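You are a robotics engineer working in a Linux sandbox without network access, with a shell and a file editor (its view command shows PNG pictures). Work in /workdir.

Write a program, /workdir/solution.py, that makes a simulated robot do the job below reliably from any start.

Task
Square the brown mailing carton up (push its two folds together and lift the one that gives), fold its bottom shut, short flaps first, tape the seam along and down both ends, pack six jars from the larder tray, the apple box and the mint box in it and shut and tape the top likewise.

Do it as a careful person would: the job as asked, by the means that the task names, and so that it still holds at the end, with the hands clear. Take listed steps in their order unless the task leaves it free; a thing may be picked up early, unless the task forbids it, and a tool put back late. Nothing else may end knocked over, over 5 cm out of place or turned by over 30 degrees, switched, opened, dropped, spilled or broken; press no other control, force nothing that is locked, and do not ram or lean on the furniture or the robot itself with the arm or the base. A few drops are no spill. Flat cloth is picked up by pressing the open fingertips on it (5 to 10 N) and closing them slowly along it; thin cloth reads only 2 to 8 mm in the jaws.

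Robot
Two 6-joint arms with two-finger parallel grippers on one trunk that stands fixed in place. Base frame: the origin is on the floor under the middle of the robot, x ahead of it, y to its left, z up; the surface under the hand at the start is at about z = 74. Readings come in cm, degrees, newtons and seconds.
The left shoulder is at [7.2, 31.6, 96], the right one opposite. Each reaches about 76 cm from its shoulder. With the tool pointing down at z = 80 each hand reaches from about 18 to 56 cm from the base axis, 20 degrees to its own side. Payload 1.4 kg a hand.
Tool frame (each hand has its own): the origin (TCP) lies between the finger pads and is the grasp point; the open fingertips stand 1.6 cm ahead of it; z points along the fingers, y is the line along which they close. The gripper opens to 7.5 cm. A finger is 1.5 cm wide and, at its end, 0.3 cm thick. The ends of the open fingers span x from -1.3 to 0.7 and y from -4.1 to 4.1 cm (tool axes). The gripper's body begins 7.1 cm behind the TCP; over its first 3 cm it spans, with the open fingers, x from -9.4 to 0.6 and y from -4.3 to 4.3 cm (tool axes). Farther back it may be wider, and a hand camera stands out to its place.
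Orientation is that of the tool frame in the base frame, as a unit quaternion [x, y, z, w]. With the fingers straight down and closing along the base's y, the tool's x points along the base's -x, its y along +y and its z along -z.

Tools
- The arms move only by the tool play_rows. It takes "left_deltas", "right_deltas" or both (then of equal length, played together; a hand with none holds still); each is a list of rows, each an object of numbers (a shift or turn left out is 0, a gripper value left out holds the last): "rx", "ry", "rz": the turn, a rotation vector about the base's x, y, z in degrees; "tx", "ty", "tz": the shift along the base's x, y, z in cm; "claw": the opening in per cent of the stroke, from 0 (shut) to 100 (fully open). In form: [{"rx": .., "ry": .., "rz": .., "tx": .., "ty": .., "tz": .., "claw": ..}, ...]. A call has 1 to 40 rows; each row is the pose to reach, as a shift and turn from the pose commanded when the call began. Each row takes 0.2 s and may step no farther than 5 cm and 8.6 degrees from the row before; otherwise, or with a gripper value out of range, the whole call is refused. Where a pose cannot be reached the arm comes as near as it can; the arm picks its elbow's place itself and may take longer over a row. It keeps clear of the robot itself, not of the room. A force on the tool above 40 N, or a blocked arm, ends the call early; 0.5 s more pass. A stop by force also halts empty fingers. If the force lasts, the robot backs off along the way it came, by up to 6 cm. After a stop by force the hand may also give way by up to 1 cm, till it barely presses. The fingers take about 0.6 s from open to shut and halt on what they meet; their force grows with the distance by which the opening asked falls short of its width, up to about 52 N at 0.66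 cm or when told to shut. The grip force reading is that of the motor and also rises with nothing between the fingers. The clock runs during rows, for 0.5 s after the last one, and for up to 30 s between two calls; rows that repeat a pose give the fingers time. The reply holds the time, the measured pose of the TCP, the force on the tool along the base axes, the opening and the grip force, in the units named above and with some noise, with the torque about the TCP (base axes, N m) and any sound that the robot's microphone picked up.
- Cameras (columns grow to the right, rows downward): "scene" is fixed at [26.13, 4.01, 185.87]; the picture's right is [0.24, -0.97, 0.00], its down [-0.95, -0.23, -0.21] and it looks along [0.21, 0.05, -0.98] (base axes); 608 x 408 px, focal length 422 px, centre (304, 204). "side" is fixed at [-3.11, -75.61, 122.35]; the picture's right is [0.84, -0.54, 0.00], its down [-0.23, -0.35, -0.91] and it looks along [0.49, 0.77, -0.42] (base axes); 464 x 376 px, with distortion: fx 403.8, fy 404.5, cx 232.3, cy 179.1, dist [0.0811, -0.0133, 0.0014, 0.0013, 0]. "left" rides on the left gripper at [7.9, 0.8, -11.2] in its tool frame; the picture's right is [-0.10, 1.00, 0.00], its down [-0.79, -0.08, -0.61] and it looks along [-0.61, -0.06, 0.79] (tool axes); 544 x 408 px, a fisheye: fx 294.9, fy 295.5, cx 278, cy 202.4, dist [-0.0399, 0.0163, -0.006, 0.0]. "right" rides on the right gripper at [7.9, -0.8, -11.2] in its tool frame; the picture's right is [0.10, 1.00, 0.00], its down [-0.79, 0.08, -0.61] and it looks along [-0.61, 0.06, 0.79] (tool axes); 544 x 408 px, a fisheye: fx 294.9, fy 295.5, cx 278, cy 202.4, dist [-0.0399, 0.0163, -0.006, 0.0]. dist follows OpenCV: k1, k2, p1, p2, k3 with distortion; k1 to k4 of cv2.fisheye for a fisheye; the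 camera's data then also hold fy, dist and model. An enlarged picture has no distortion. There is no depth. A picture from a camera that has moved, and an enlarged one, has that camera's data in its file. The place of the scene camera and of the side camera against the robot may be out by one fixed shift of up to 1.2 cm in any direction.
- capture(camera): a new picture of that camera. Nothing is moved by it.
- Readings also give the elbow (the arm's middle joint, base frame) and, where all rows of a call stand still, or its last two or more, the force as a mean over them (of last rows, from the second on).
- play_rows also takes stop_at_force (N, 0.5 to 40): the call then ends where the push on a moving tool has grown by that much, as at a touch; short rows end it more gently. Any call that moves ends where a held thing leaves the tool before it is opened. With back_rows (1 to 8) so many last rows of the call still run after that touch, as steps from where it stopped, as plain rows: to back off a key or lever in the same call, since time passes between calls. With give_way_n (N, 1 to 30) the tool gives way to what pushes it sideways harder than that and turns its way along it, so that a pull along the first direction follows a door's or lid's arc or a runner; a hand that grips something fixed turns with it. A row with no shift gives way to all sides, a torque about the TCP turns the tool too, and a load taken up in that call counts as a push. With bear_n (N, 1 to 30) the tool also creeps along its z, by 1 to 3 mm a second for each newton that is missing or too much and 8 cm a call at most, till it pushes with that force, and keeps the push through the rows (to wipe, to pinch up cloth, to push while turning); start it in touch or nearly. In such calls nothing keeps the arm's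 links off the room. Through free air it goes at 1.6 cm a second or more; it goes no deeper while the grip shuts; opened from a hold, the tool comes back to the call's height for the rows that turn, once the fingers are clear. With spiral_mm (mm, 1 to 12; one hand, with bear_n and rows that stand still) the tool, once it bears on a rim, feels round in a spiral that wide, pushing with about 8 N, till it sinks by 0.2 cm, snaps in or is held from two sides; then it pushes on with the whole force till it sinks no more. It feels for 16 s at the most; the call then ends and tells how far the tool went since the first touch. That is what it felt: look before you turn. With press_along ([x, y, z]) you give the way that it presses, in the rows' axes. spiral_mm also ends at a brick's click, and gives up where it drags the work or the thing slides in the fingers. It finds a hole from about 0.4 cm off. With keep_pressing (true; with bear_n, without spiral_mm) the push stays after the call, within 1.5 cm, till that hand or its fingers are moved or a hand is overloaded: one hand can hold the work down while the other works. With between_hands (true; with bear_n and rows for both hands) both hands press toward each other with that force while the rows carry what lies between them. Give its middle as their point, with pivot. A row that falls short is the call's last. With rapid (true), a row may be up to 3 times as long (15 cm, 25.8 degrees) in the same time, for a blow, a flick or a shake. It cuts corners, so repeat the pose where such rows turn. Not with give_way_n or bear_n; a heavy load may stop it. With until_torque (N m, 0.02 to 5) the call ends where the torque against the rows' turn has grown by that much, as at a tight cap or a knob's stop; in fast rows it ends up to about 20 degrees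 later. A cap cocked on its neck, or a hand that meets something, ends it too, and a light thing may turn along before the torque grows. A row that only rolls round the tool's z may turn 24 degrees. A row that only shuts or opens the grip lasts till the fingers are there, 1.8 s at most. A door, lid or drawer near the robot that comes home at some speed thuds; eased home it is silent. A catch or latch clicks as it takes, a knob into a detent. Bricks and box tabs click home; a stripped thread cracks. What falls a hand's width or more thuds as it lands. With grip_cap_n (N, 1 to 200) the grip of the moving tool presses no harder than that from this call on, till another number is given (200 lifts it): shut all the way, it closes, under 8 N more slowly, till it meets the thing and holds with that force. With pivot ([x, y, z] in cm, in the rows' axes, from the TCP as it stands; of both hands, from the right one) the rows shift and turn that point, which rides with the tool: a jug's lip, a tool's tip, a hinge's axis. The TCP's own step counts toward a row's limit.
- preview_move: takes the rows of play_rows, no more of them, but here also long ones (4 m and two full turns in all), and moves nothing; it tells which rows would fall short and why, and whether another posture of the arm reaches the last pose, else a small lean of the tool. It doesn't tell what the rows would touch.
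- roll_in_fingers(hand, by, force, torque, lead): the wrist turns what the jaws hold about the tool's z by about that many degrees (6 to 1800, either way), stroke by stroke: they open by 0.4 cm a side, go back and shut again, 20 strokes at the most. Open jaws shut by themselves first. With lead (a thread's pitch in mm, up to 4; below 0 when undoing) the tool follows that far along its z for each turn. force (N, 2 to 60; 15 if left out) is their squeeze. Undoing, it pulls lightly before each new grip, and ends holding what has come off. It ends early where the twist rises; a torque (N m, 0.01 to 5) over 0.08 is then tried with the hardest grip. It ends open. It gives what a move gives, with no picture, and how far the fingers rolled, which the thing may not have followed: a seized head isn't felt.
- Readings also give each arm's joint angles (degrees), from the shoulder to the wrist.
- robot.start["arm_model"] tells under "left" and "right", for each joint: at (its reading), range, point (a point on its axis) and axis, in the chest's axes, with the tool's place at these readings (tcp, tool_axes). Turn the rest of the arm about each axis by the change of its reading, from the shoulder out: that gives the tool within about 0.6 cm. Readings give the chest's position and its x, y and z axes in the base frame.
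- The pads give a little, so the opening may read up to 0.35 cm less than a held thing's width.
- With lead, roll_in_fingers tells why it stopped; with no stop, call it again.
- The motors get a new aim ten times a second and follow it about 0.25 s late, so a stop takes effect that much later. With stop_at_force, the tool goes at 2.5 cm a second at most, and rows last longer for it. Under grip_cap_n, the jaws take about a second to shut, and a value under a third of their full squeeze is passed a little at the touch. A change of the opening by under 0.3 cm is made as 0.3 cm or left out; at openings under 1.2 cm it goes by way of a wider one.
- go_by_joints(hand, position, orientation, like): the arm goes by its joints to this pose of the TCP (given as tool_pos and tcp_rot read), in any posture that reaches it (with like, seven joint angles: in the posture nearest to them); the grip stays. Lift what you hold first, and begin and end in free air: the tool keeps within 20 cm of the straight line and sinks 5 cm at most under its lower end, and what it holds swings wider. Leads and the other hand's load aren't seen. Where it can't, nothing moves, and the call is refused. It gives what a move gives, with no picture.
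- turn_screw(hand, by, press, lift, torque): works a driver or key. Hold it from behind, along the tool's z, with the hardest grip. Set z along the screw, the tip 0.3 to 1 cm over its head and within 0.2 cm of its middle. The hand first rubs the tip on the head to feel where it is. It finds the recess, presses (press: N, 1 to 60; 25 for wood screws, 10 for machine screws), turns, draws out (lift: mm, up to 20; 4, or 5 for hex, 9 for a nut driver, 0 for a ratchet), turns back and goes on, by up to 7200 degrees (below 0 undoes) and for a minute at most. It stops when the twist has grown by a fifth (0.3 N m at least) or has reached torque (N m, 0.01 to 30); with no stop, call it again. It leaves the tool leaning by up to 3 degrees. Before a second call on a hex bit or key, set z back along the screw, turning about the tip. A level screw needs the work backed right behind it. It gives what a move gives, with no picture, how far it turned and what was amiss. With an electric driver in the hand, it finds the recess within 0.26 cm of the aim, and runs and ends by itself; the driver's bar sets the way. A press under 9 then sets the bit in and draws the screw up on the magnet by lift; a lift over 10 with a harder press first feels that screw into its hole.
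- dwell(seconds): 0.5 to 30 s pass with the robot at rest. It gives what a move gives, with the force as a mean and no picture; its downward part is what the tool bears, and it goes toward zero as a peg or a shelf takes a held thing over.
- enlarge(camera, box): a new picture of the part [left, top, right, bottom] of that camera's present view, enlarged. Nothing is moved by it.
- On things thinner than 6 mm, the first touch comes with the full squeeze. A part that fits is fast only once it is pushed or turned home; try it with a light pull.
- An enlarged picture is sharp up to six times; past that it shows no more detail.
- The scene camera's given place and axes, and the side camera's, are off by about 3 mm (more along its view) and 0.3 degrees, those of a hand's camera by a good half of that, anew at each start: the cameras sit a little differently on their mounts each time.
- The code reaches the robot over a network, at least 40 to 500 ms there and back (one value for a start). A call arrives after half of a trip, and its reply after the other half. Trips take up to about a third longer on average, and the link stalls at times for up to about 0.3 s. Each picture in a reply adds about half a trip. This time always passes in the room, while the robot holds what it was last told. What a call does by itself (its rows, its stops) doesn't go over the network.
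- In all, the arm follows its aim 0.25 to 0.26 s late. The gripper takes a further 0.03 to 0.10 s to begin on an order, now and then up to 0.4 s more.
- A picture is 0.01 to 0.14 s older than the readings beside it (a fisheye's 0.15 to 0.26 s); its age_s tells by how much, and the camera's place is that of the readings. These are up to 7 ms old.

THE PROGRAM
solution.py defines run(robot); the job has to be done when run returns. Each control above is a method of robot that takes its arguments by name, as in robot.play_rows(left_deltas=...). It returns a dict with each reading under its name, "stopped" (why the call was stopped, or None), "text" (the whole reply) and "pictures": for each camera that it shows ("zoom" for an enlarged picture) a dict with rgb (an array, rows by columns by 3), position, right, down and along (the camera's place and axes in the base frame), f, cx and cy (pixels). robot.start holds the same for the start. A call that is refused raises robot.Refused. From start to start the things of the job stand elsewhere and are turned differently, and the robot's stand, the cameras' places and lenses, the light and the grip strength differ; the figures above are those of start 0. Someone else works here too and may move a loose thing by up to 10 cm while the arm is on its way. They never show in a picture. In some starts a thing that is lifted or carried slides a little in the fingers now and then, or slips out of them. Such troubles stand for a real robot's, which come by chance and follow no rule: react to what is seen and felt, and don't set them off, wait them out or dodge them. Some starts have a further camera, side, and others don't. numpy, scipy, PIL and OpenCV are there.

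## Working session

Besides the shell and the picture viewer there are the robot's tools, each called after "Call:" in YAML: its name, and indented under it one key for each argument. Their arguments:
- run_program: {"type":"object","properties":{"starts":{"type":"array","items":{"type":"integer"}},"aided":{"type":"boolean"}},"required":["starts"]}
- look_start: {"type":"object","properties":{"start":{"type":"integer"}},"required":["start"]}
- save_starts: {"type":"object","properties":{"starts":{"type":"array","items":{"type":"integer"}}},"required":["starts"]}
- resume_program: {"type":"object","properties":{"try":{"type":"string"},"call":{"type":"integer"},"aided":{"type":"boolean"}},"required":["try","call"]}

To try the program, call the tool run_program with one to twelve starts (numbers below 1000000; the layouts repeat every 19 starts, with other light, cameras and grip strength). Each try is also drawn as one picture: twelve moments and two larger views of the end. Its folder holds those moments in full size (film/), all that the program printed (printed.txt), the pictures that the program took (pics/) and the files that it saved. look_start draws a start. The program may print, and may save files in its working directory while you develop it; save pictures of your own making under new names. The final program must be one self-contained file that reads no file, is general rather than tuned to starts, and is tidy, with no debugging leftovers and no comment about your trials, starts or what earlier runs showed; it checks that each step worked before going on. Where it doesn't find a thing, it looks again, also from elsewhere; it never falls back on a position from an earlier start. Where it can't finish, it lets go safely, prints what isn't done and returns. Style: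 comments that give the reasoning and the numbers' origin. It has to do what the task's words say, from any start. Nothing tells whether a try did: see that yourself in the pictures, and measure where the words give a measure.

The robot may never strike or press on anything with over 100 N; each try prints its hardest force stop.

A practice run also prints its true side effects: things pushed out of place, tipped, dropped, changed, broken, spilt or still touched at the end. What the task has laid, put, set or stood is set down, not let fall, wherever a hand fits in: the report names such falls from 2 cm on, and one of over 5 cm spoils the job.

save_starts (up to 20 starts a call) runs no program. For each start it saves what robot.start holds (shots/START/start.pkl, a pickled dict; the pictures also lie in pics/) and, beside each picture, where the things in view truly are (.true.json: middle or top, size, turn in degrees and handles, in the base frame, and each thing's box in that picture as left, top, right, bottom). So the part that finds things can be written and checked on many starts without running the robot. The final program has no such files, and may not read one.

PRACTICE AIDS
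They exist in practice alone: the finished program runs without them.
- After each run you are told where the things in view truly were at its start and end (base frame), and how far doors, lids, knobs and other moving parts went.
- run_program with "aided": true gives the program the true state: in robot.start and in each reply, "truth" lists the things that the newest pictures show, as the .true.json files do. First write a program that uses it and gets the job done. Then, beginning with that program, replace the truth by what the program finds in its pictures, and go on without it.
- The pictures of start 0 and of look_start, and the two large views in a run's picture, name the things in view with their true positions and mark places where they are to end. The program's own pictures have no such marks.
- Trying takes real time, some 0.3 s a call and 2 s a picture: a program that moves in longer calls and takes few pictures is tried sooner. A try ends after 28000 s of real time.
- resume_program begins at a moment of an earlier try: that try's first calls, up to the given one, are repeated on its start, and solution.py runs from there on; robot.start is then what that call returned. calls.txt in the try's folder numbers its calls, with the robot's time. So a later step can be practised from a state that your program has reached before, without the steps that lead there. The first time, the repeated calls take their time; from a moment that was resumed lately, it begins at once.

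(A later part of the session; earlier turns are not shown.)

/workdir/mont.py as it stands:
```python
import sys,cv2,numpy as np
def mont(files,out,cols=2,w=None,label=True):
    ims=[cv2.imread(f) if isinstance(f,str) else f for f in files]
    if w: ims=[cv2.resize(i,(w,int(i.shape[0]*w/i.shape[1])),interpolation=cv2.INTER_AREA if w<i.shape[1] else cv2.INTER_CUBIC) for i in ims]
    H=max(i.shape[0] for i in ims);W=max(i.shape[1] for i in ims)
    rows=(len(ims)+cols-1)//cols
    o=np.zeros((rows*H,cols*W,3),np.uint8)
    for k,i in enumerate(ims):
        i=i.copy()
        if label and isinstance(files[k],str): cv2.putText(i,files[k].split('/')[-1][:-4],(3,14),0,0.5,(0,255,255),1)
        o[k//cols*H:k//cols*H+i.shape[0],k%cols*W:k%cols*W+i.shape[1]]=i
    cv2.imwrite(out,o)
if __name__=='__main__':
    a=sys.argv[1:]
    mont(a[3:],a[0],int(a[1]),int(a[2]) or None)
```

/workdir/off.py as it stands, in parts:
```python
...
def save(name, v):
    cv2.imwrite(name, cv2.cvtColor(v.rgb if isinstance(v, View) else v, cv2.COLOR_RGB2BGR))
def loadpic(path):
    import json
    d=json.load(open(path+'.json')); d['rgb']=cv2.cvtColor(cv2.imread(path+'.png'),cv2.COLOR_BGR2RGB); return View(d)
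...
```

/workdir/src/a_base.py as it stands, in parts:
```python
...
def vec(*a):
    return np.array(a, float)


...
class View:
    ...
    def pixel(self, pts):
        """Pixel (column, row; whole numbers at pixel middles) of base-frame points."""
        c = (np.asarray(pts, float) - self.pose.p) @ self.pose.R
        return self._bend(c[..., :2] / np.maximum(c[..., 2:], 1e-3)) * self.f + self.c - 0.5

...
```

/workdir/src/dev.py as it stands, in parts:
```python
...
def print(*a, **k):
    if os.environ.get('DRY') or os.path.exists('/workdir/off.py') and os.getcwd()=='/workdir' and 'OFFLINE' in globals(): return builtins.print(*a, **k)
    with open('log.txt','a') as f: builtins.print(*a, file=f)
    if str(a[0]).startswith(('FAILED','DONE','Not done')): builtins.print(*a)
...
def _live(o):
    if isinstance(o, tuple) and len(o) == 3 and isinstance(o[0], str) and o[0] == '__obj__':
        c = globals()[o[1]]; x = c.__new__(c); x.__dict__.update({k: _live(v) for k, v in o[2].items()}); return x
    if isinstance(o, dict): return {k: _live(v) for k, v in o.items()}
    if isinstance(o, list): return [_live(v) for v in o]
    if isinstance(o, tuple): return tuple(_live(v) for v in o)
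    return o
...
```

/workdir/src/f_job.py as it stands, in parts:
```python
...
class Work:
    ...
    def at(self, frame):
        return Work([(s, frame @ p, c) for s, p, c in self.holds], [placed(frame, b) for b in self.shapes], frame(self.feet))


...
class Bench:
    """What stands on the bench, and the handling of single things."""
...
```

```bash
cd /workdir; ls runs | tail -8; ls exp | tail -30
```

```text
059_start43
059_start44
059_start46
059_start47
059_start51
059_start52
059_start57
059_start58
e33.py
e34.py
e35.py
e4.py
e41.py
e41_.py
e42.py
e42_.py
e42d_.py
e44.py
e5.py
e50.py
e50_.py
e51.py
e51_.py
e52.py
e52_.py
e53.py
e53_.py
e54.py
e6.py
e7.py
e8.py
e9.py
flaps.py
flaps49.py
flip.py
old_e_job.py
r.py
tape.py
```

```bash
cd /workdir && cat off.py ev.py; cat log.sh; grep -n "STOPPED\|FAILED\|heard" runs/059_start4[1237]/log.txt runs/059_start58/log.txt | grep -v "rip\|flap\b" | head -80
```

```text
import glob,pickle
OFFLINE=1
for f in sorted(glob.glob('/workdir/src/[a-z]_*.py'))+['/workdir/src/dev.py']: exec(open(f).read())
np.set_printoptions(precision=2, suppress=True, linewidth=200)
def mkview(d):
    v=View.__new__(View); v.__dict__.update(d); v.pose=Pose(*d['pose']); return v
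def save(name, v):
    cv2.imwrite(name, cv2.cvtColor(v.rgb if isinstance(v, View) else v, cv2.COLOR_RGB2BGR))
def loadpic(path):
    import json
    d=json.load(open(path+'.json')); d['rgb']=cv2.cvtColor(cv2.imread(path+'.png'),cv2.COLOR_BGR2RGB); return View(d)
def ortho(v,z,x0,x1,y0,y1,res):
    X,Y=np.meshgrid(np.arange(x1,x0,-res),np.arange(y1,y0,-res),indexing='ij')
    P=np.stack([X,Y,np.full_like(X,z)],-1)
    px=v.pixel(P).astype(np.float32)
    ok=(((P-v.pose.p)@v.pose.R)[...,2]>1)&(px[...,0]>=0)&(px[...,1]>=0)&(px[...,0]<v.rgb.shape[1]-1)&(px[...,1]<v.rgb.shape[0]-1)
    return cv2.remap(v.rgb,px[...,0],px[...,1],cv2.INTER_LINEAR)*ok[...,None].astype(np.uint8),ok
def mkbench(d):
    b=BenchMap.__new__(BenchMap); b.__dict__.update(d); b.pose=Pose(*d['pose']); b.points=grid(Pose((0,0,TABLE)),b.XS,b.YS,b.RES); return b
def benches():
    import json
    for f in sorted(glob.glob('/workdir/runs/005*/data.pkl'))+sorted(glob.glob('/workdir/runs/004*/data.pkl')):
        s=int(f.split('start')[1].split('/')[0]); D=pickle.load(open(f,'rb'))
        b=mkbench(D['map']) if 'map' in D else BenchMap([mkview(t) for t in D['tiles']])
        yield s,b,json.load(open(f'/workdir/shots/{s%19}/pics/000_scene.true.json'))['things']
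def loadsee(path):
    D=pickle.load(open(path+'.pkl','rb')); v=View.__new__(View); v.__dict__.update(_live(D['view'])); v.rgb=cv2.imread(path+'.png')[...,::-1].copy()
    return v,{k:_live(x) for k,x in D.items() if k!='view'}
def drawballs(v,img,balls,col):
    m=np.zeros(img.shape[:2],np.uint8)
    for b in balls: cv2.circle(m,tuple(int(round(c*8)) for c in v.pixel(b[:3])),int(8*b[3]*cm_in_pixels(v,b[:3])),1,-1,shift=3)
    cv2.drawContours(img,cv2.findContours(m,cv2.RETR_LIST,cv2.CHAIN_APPROX_NONE)[0],-1,col,1)
"""ev.py pattern [every] : carton fits on the logged looks"""
exec(open('/workdir/off.py').read())
from multiprocessing import Pool
def hidden_by(v,arms): return silhouette(v,np.vstack([a.shape(a.at) for a in arms.values()]),0.5)
def ttube(c,T,off):
    """truth for any state: fits pose and skew to the hinge middles and wall middles"""
    P=tparts(T); up=c.height==ON_BOTTOM; which,other=('top','bottom') if up else ('bottom','top'); names=['left','right']+(['front','back'] if up else ['back','front'])
    ang=[P[n+' '+which+' flap']['now'] if n+' '+which+' flap' in P else None for n in names]
    th=[x['now'] if 'right' in k or 'left' in k and abs(x['now']-90)>20 else 180-x['now'] if 'back' in k else x['now'] for k,x in P.items() if 'wall' in k]
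    pts=[];dirs=[]
    for k,n in enumerate(names):
        for key,f,z in ((n+' '+which+' flap','pivot',0),(n+' '+other+' flap','pivot',DEEP-.8*(k<2)),(n+' wall' if n!='front' else '','centre',DEEP/2-.4*(k<2))):
            if key in P:
                pts.append((k,z,np.array(P[key][f])+off))
                if f=='pivot' and abs(P[key]['axis'][2])<.5: dirs.append((k,heading(P[key]['axis'])))
    if not pts: return None,ang,0
    def make(v): return c.changed(c.pose.shifted(vec(v[0],v[1],0)).turned(EZ,v[2]),skew=c.skew+v[3])
    def res(v):
        W=make(v).panels(); return np.r_[np.ravel([W[k][0](0,0,z)-p for k,z,p in pts]),[wrap(heading(W[k][0].R[:,1])-d,180)/5 for k,d in dirs],v[2]*.002,v[3]*.002]
    r=optimize.least_squares(res,np.zeros(4)); t=make(r.x); t.angles=[a if b is None else b for a,b in zip(c.angles,ang)]
    return t,ang,float(np.abs(r.fun).max())
def case(p):
    v,D=loadsee(p); g=D['guess']; kind=D['kind']
    g=tube(g,2) if kind=='flat' else tube(*g) if kind=='tube' else Carton(g.pose,g.height,g.angles)
    run,n=p.split('/')[1],int(p.split('/see')[1][:3]); L=open(glob.glob('runs/%s/log.txt'%run)[0] if os.path.exists('runs/%s/log.txt'%run) else 'runs/%s/printed.txt'%run).read()
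    import re
    snaps=[int(m[1]) for m in re.finditer(r'\[(\d+)\] \| heard: .*snap',L)]
    g.taped=kind=='carton' and min(g.angles)>80 and any(0<n-k<28 for k in snaps)
    e=[np.array(m[1].split(','),float) for m in re.finditer(r"search jar \d \w+ .*'err', array\(\[(.*?)\]",L)]
    if len(e)>2: D['off']=D['off']+np.median(e,0)*(1,1,0)
    return v,D,g
def free_flaps(g):
    a=g.angles
    if abs(g.pose.R[2,2])<.5 or g.taped: return ()
    return (2,3) if a[3]>30 else (2,) if a[2]>30 else () if max(a[:2])>90 else (0,1)
def one(p):
    v,D,g=case(p); t,ang,bad=ttube(g,D['truth'],D['off']); t0=time.process_time()
    lying=abs(g.pose.R[2,2])<.5; kind=D['kind']
    E=EdgeMap(v,hidden_by(v,D['arms']))
    c,s=fit_carton(E,g,4,12.5,free_flaps(g),() if kind=='flat' else range(-40,41,2) if kind=='tube' else range(-6,7,2))
    return p,kind,g,t,ang,bad,c,s,time.process_time()-t0
def draw(v,c,img,col):
    for p in v.pixel(carton_edges(c,v.pose.p)[0]): cv2.circle(img,tuple(int(round(x*4)) for x in p),3,col,-1,cv2.LINE_AA,shift=2)
def ref(c): return c.panels()[2][0](0,0,4.8) if abs(c.pose.R[2,2])<.5 else c.pose.p
def err(t,c):
    return np.r_[(t.pose.R.T@(ref(c)-ref(t)))[[0,1] if abs(c.pose.R[2,2])>.5 else [0,2]],wrap(heading(c.pose.R[:,0])-heading(t.pose.R[:,0]))]
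if __name__=='__main__':
    files=sorted(f[:-4] for f in glob.glob('runs/%s.pkl'%sys.argv[1]))[::int(sys.argv[2]) if len(sys.argv)>2 else 1]
    with Pool(2) as P: R=P.map(one,files,4)
    pickle.dump(_plain(R),open('ev.pkl','wb')); E={}
    offs={}
    for p,kind,g,t,ang,bad,c,s,cpu in R:
        if t is not None and bad<.6: offs.setdefault(p.split('/')[1],[]).append(ref(c)-ref(t))
    for p,kind,g,t,ang,bad,c,s,cpu in R:
        if t is None or bad>0.6: continue
        t.pose=t.pose.shifted(np.median(offs[p.split('/')[1]],0)*(1,1,0))
        e=err(t,c); da=[0 if b is None or k not in free_flaps(g) else a-b for k,(a,b) in enumerate(zip(c.angles,ang))]
        key=kind if kind!='carton' else 'lying' if abs(g.pose.R[2,2])<.5 else ('up' if g.height==ON_BOTTOM else 'st')+str(sum(a>40 for a in t.angles))
        E.setdefault(key,[]).append([*e,s])
        if np.abs(e[:2]).max()>.55 or abs(e[2])>2.2 or np.abs(da).max()>18: print(p[5:].replace('start','').split('_')[0]+'_'+p[5:].replace('start','').split('_')[1],key,'e',e.round(1),'prior',err(t,g).round(1),'s %.0f'%s,'A',np.round(c.angles).astype(int),[a if a is None else round(a) for a in ang],'sk',c.skew,round(t.skew))
    for k,e in sorted(E.items()): e=np.array(e); print(k,len(e),'med',np.median(e,0)[:3],'mad',1.5*np.median(np.abs(e-np.median(e,0)),0)[:3],'s',np.percentile(e[:,3],[0,10,50]).round())
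    print('cpu',np.mean([r[-1] for r in R]))
#!/bin/bash
# log.sh run [from-stage-regex] [n]
grep -v "^CHECK\|^corner\|moved \[ *-\?0\. \+-\?0\. *\]" $(ls runs/$1/log.txt runs/$1/printed.txt 2>/dev/null | head -1) | sed 's/array(//g; s/play_rows STOPPED: stopped in//; s/np.float64//g; s/carton moved/C/; s/the force on the tool //; s/ F \[.*//' | cut -c1-150 | sed -n "/${2:-=====}/,\$p" | head -${3:-150}
runs/059_start41/log.txt:36:  [144] play_rows STOPPED: stopped in row 9 (left hand): the held thing left the tool; the commanded pose is now the 
runs/059_start41/log.txt:37:  [145] play_rows STOPPED: stopped in row 3 (left hand): the held thing left the tool; the commanded pose is now the 
runs/059_start41/log.txt:67:  [190] | heard: snap
runs/059_start41/log.txt:89:  [254] play_rows STOPPED: stopped in row 4 (left hand): the held thing left the tool; the commanded pose is now the 
runs/059_start41/log.txt:118:  [377] play_rows STOPPED: stopped in row 9 (right hand): the held thing left the tool; the commanded pose is now the
runs/059_start41/log.txt:119:  [377] | heard: thud
runs/059_start41/log.txt:126:  [401] play_rows STOPPED: stopped in row 3 (right hand): the force on the tool changed by as much as was asked; the 
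runs/059_start41/log.txt:140:  [449] play_rows STOPPED: stopped in row 9 (left hand): the held thing left the tool; the commanded pose is now the 
runs/059_start41/log.txt:142:  [450] play_rows STOPPED: stopped in row 5 (left hand): the held thing left the tool; the commanded pose is now the 
runs/059_start41/log.txt:156:  [485] | heard: snap
runs/059_start41/log.txt:187:  [527] | heard: snap
runs/059_start41/log.txt:196:  [545] play_rows STOPPED: stopped in row 9 (right hand): the force on the tool changed by as much as was asked; the 
runs/059_start42/log.txt:34:  [126] play_rows STOPPED: stopped in row 12 (left hand): the held thing left the tool; the commanded pose is now the
runs/059_start42/log.txt:44:  [152] | heard: thud
runs/059_start42/log.txt:47:  [155] play_rows STOPPED: stopped in row 1 (right hand): the held thing left the tool; the commanded pose is now the
runs/059_start42/log.txt:49:  [156] play_rows STOPPED: stopped in row 5 (left hand): the force on the tool passed its limit at 56 N (the readings
runs/059_start42/log.txt:51:  [157] play_rows STOPPED: stopped in row 5 (left hand): the arm was blocked (hand on something outside); the command
runs/059_start42/log.txt:53:  [158] play_rows STOPPED: stopped in row 5 (left hand): the arm was blocked (hand on something outside); the command
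runs/059_start42/log.txt:55:  [159] play_rows STOPPED: stopped in row 6 (left hand): the arm was blocked (hand on something outside); the command
runs/059_start42/log.txt:57:  [160] play_rows STOPPED: stopped in row 7 (left hand): the arm was blocked (hand on something outside); the command
runs/059_start42/log.txt:59:  [161] play_rows STOPPED: stopped in row 6 (left hand): the arm was blocked (hand on something outside); the command
runs/059_start42/log.txt:61:  [162] play_rows STOPPED: stopped in row 7 (left hand): the arm was blocked (hand on something outside); the command
runs/059_start42/log.txt:63:  [163] play_rows STOPPED: stopped in row 6 (left hand): the arm was blocked (hand on something outside); the command
runs/059_start42/log.txt:65:  [164] play_rows STOPPED: stopped in row 6 (left hand): the force on the tool passed its limit at 40 N (the readings
runs/059_start42/log.txt:67:  [165] play_rows STOPPED: stopped in row 6 (left hand): the force on the tool passed its limit at 41 N (the readings
runs/059_start42/log.txt:78:FAILED tape the tape gun is out of reach
runs/059_start43/log.txt:33:  [130] play_rows STOPPED: stopped in row 7 (left hand): the held thing left the tool; the commanded pose is now the 
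runs/059_start43/log.txt:65:  [176] | heard: snap
runs/059_start43/log.txt:102:  [306] play_rows STOPPED: stopped in row 5 (left hand): the held thing left the tool; the commanded pose is now the 
runs/059_start43/log.txt:103:  [306] | heard: thud
runs/059_start43/log.txt:105:  [309] play_rows STOPPED: stopped in row 5 (left hand): the force on the tool changed by as much as was asked; the c
runs/059_start43/log.txt:108:  [313] play_rows STOPPED: stopped in row 5 (left hand): the force on the tool changed by as much as was asked; the c
runs/059_start43/log.txt:111:  [317] play_rows STOPPED: stopped in row 5 (left hand): the force on the tool changed by as much as was asked; the c
runs/059_start43/log.txt:114:  [321] play_rows STOPPED: stopped in row 5 (left hand): the force on the tool changed by as much as was asked; the c
runs/059_start43/log.txt:117:  [325] play_rows STOPPED: stopped in row 5 (left hand): the force on the tool changed by as much as was asked; the c
runs/059_start43/log.txt:122:  [329] play_rows STOPPED: stopped in row 4 (left hand): the force on the tool changed by as much as was asked; the c
runs/059_start43/log.txt:126:FAILED pack the jar 3 does not go into the carton
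runs/059_start47/log.txt:33:  [126] play_rows STOPPED: stopped in row 5 (left hand): the held thing left the tool; the commanded pose is now the 
runs/059_start47/log.txt:34:  [127] play_rows STOPPED: stopped in row 2 (left hand): the held thing left the tool; the commanded pose is now the 
runs/059_start47/log.txt:71:  [190] | heard: snap
runs/059_start47/log.txt:89:  [237] play_rows STOPPED: stopped in row 4 (left hand): the held thing left the tool; the commanded pose is now the 
runs/059_start47/log.txt:145:  [455] play_rows STOPPED: stopped in row 5 (left hand): the held thing left the tool; the commanded pose is now the 
runs/059_start47/log.txt:178:  [508] | heard: snap
runs/059_start47/log.txt:208:  [550] | heard: snap
runs/059_start47/log.txt:238:  [592] | heard: snap
runs/059_start47/log.txt:243:FAILED tape the tape does not hold the flaps
runs/059_start58/log.txt:34:  [132] play_rows STOPPED: stopped in row 8 (left hand): the held thing left the tool; the commanded pose is now the 
runs/059_start58/log.txt:43:  [157] play_rows STOPPED: stopped in row 7 (right hand): the held thing left the tool; the commanded pose is now the
runs/059_start58/log.txt:44:  [158] play_rows STOPPED: stopped in row 5 (left hand): the force on the tool passed its limit at 62 N (the readings
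runs/059_start58/log.txt:45:  [159] play_rows STOPPED: stopped in row 6 (left hand): the force on the tool passed its limit at 46 N (the readings
runs/059_start58/log.txt:46:  [160] play_rows STOPPED: stopped in row 6 (left hand): the arm was blocked (hand on something outside); the command
runs/059_start58/log.txt:48:  [162] play_rows STOPPED: stopped in row 6 (left hand): the arm was blocked (hand on something outside); the command
runs/059_start58/log.txt:50:FAILED tape the tape gun is out of reach
```

```bash
cd /workdir
cat > k.py <<'E'
exec(open('/workdir/off.py').read())
import pickle
for run,rng in (('059_start42',(150,156)),('059_start58',(155,158)),('059_start43',(304,307)),('059_start41',(375,378)),('059_start44',(88,100))):
    with open('runs/%s/states.pkl'%run,'rb') as f:
        while True:
            try: n,arms,T=pickle.load(f)
            except EOFError: break
            if rng[0]<=n<=rng[1]:
                A=_live(arms); g=[t for t in T if 'gun' in t['name']]
                print(run,n,'gaps',A['left'].gap,A['right'].gap,'grip',A['left'].grip,A['right'].grip,'R',A['right'].at.p.round(0),*([g[0]['centre'],g[0]['yaw'],g[0].get('tilt')] if g and run[-2:] in('42','58') else []))
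v=loadpic('runs/059_start43/pics/375_zoom'); c=v.pixel(vec(64.6,24.2,76.5)).astype(int)
a=cv2.resize(v.rgb[max(c[1]-60,0):c[1]+60,c[0]-80:c[0]+80],(480,360),interpolation=cv2.INTER_CUBIC)
b=cv2.resize(v.rgb,(536,360))
save('v.png',np.hstack([a,b]))
E
python3 k.py
```

```text
059_start42 150 gaps 4.62 2.18 grip 0.1 58.0 R [ 35. -53.  76.] [35.7, -48.6, 76.9] 40.0 0
059_start42 151 gaps 4.62 2.18 grip 0.1 58.0 R [ 35. -53.  90.] [35.7, -48.6, 90.7] 40.0 0
059_start42 152 gaps 4.62 1.64 grip 0.1 0.1 R [ 63. -24. 107.]
059_start42 153 gaps 4.62 1.64 grip 0.1 0.1 R [ 63. -24. 107.]
059_start42 154 gaps 4.62 1.64 grip 0.1 0.1 R [ 63. -24. 107.]
059_start42 155 gaps 4.62 0.0 grip 0.1 42.7 R [ 63. -24. 107.]
059_start42 156 gaps 4.62 0.0 grip 0.7 42.9 R [ 56. -19. 104.]
059_start58 155 gaps 4.67 5.22 grip 0.0 0.0 R [ 35. -55.  76.] [36.1, -51.0, 76.9] 39.0 0
059_start58 156 gaps 4.67 2.2 grip 0.1 51.9 R [ 35. -55.  76.] [36.0, -51.0, 76.9] 40.0 0
059_start58 157 gaps 4.7 0.0 grip 0.9 36.7 R [ 35. -55.  90.] [36.3, -59.0, 76.9] 59.0 0
059_start58 158 gaps 4.67 5.25 grip 0.0 0.0 R [ 35. -55.  90.] [36.3, -59.0, 76.9] 59.0 0
059_start43 304 gaps 4.88 0.0 grip 56.4 39.1 R [ 27. -42. 100.]
059_start43 305 gaps 4.88 0.0 grip 56.4 39.1 R [ 27. -42. 100.]
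059_start43 306 gaps 0.0 0.0 grip 43.2 38.8 R [ 27. -42. 100.]
059_start43 307 gaps 0.0 0.0 grip 43.2 38.8 R [ 27. -42. 100.]
059_start41 375 gaps 5.47 3.31 grip 0.0 12.1 R [ 48. -48.  88.]
059_start41 376 gaps 5.47 3.31 grip 0.0 12.1 R [ 48. -48.  88.]
059_start41 377 gaps 5.47 1.36 grip 0.0 0.2 R [ 51. -22.  99.]
059_start41 378 gaps 5.47 1.36 grip 0.0 0.2 R [ 51. -22.  99.]
059_start44 88 gaps 7.47 7.47 grip 0.1 0.0 R [ 27. -42. 100.]
059_start44 89 gaps 7.47 7.47 grip 0.1 0.0 R [ 27. -42. 100.]
059_start44 90 gaps 7.47 7.47 grip 0.1 0.0 R [ 27. -42. 100.]
059_start44 91 gaps 7.47 7.47 grip 0.1 0.1 R [ 27. -42. 100.]
059_start44 92 gaps 0.3 7.47 grip 22.1 0.0 R [ 27. -42. 100.]
059_start44 93 gaps 0.3 7.47 grip 22.8 0.2 R [ 27. -42. 100.]
059_start44 94 gaps 0.3 7.47 grip 22.7 0.0 R [ 27. -42. 100.]
059_start44 95 gaps 3.8 7.47 grip 0.0 0.0 R [ 27. -42. 100.]
059_start44 96 gaps 3.8 7.47 grip 0.1 0.1 R [ 27. -42. 100.]
059_start44 97 gaps 3.8 7.47 grip 0.0 0.1 R [ 27. -42. 100.]
059_start44 98 gaps 3.8 7.47 grip 0.0 0.1 R [ 27. -42. 100.]
059_start44 99 gaps 3.8 7.47 grip 0.1 0.1 R [ 27. -42. 100.]
059_start44 100 gaps 3.8 0.0 grip 0.0 38.7 R [ 49. -18. 102.]Traceback (most recent call last):
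  File "/workdir/k.py", line 12, in <module>
    a=cv2.resize(v.rgb[max(c[1]-60,0):c[1]+60,c[0]-80:c[0]+80],(480,360),interpolation=cv2.INTER_CUBIC)
cv2.error: OpenCV(4.12.0) /io/opencv/modules/imgproc/src/resize.cpp:4208: error: (-215:Assertion failed) !ssize.empty() in function 'resize'
```

View /workdir/v.png

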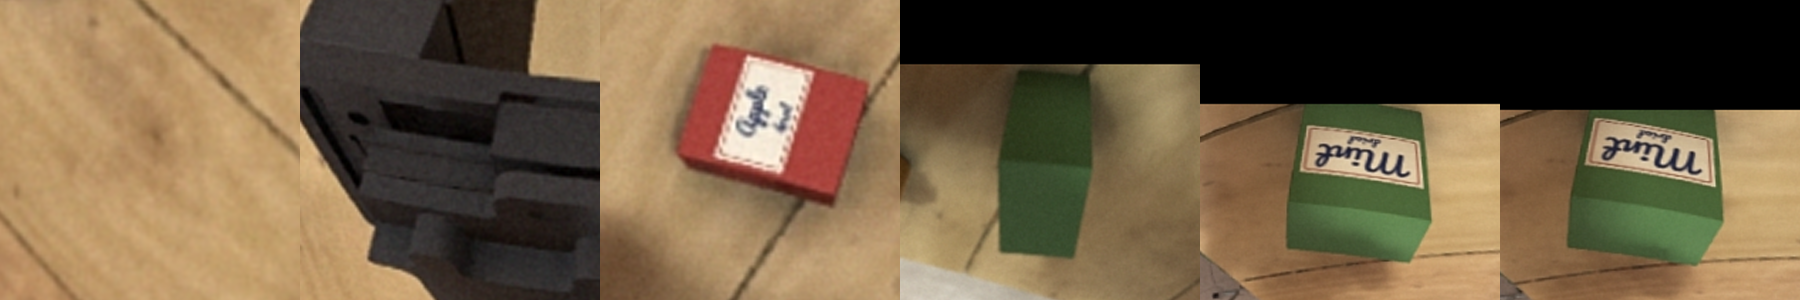

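```bash
cd /workdir && cat > k.py <<'E'
exec(open('/workdir/off.py').read())
import json
out=[]
for run,word in (('059_start43','jar'),('059_start42','gun')):
    fs=sorted(glob.glob('runs/%s/pics/*.png'%run))[-40:]
    print(run,[os.path.basename(f)[:-4] for f in fs][-14:])
print(open('runs/059_start42/log.txt').read()[-1500:])
E
python3 k.py; ls runs/059_start43/ | tr '\n' ' ' | cut -c1-1500
```

```text
059_start43 ['325_zoom', '328_left', '334_left', '341_left', '346_zoom', '349_left', '353_zoom', '357_zoom', '361_zoom', '365_zoom', '370_zoom', '374_zoom', '375_zoom', '376_zoom']
059_start42 ['167_zoom', '171_zoom', '178_right', '185_zoom', '186_right', '205_right', '212_zoom', '214_zoom', '218_right', '220_zoom', '223_zoom', '225_zoom', '226_zoom', '227_zoom']
m was blocked (hand on something outside); the command
[161] 298s roller (-12.55, -4.4) [-1.43 -1.19 -0.72]
  [162] play_rows STOPPED: stopped in row 7 (left hand): the arm was blocked (hand on something outside); the command
[162] 300s roller (-13.55, -5) [-4.89 -2.03 -1.68]
  [163] play_rows STOPPED: stopped in row 6 (left hand): the arm was blocked (hand on something outside); the command
[163] 302s roller (-12.55, -4.4) [-1.91 -1.39 -0.74]
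  [164] play_rows STOPPED: stopped in row 6 (left hand): the force on the tool passed its limit at 40 N (the readings
[164] 304s roller (-13.55, -5) [-7.1  -2.96 -1.77]
  [165] play_rows STOPPED: stopped in row 6 (left hand): the force on the tool passed its limit at 41 N (the readings
[165] 305s roller (-16.0, -5) [-2.03 -0.28 -1.43]
[169] 315s roller (-6, 8) [ 0.95  0.25 -2.26]
[171] 322s held gun off in tool [nan nan nan] tilt None gap 0.0
[177] 333s carton moved [2.9 2.1 0. ] -2.5 at [38.9 -5.1] 132 flaps [None, 87, None, None] skew -0 fit 0.0 F [ 0. -1.  0.] [-0. -1. -2.]
[177] 333s strip False 1.6
[179] 337s carton moved [-0. -0.  0.] 0.2 at [38.9 -5. ] 132 flaps [88, 87, 52, 42] skew 0 fit 0.1 F [0. 1. 1.] [-0.  1. -0.]
[183] 342s search gun fisheye NONE 
[185] 347s search gun scene NONE 
[187] 349s search gun scene NONE 
[189] 351s search gun scene ('moved', array([42.05, 28.66])) 
FAILED tape the tape gun is out of reach
[191] T : C [31.9, -10.6, 86.4] yaw -45 tilt 90; backB=67; backW=90; frontB=48; leftB=89; leftT=1; leftW=90

calls.txt ck_0.pkl ck_1.pkl ck_2.pkl ck_3.pkl ck_4.pkl ck_5.pkl ck_6.pkl ck_7.pkl film film.png find044.pkl find044.png find047.pkl find047.png find151.pkl find151.png find219.pkl find219.png find236.pkl find236.png find253.pkl find253.png find270.pkl find270.png find287.pkl find287.png find300.pkl find300.png held053.pkl held053.png held158.pkl held158.png held183.pkl held183.png held226.pkl held226.png held243.pkl held243.png held260.pkl held260.png held277.pkl held277.png held293.pkl held293.png held307.pkl held307.png log.txt pics printed.txt s00__scene.png s01__side.png see062_flat.pkl see062_flat.png see070_flat.pkl see070_flat.png see073_flat.pkl see073_flat.png see089_tube.pkl see089_tube.png see099_tube.pkl see099_tube.png see102_carton.pkl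 see102_carton.png see110_carton.pkl see110_carton.png see113_carton.pkl see113_carton.png see117_carton.pkl see117_carton.png see119_carton.pkl see119_carton.png see123_carton.pkl see123_carton.png see127_carton.pkl see127_carton.png see132_carton.pkl see132_carton.png see135_carton.pkl see135_carton.png see141_carton.pkl see141_carton.png see145_carton.pkl see145_carton.png see157_carton.pkl see157_carton.png see189_carton.pkl see189_carton.png see192_carton.pkl see192_carton.png see194_carton.pkl see194_carton.png see206_carton.pkl see206_carton.png see208_carton.pkl see208_carton.png see216_carton.pkl see216_carton.png see224_carton.pkl see224_carton.png see241_carton.pkl see241_carton.png see258_carton.pkl see258_carton.png se
```

```bash
cd /workdir && python3 mont.py v.png 3 600 runs/059_start43/s00__scene.png runs/059_start43/held307.png runs/059_start43/s01__side.png runs/059_start42/find189.png runs/059_start42/s00__scene.png runs/059_start58/s00__scene.png; grep -n "" runs/059_start42/printed.txt | tail -5; grep -rl "slip\|fell" runs/059_start4*/*.txt
```

```text
1:FAILED tape the tape gun is out of reach
```

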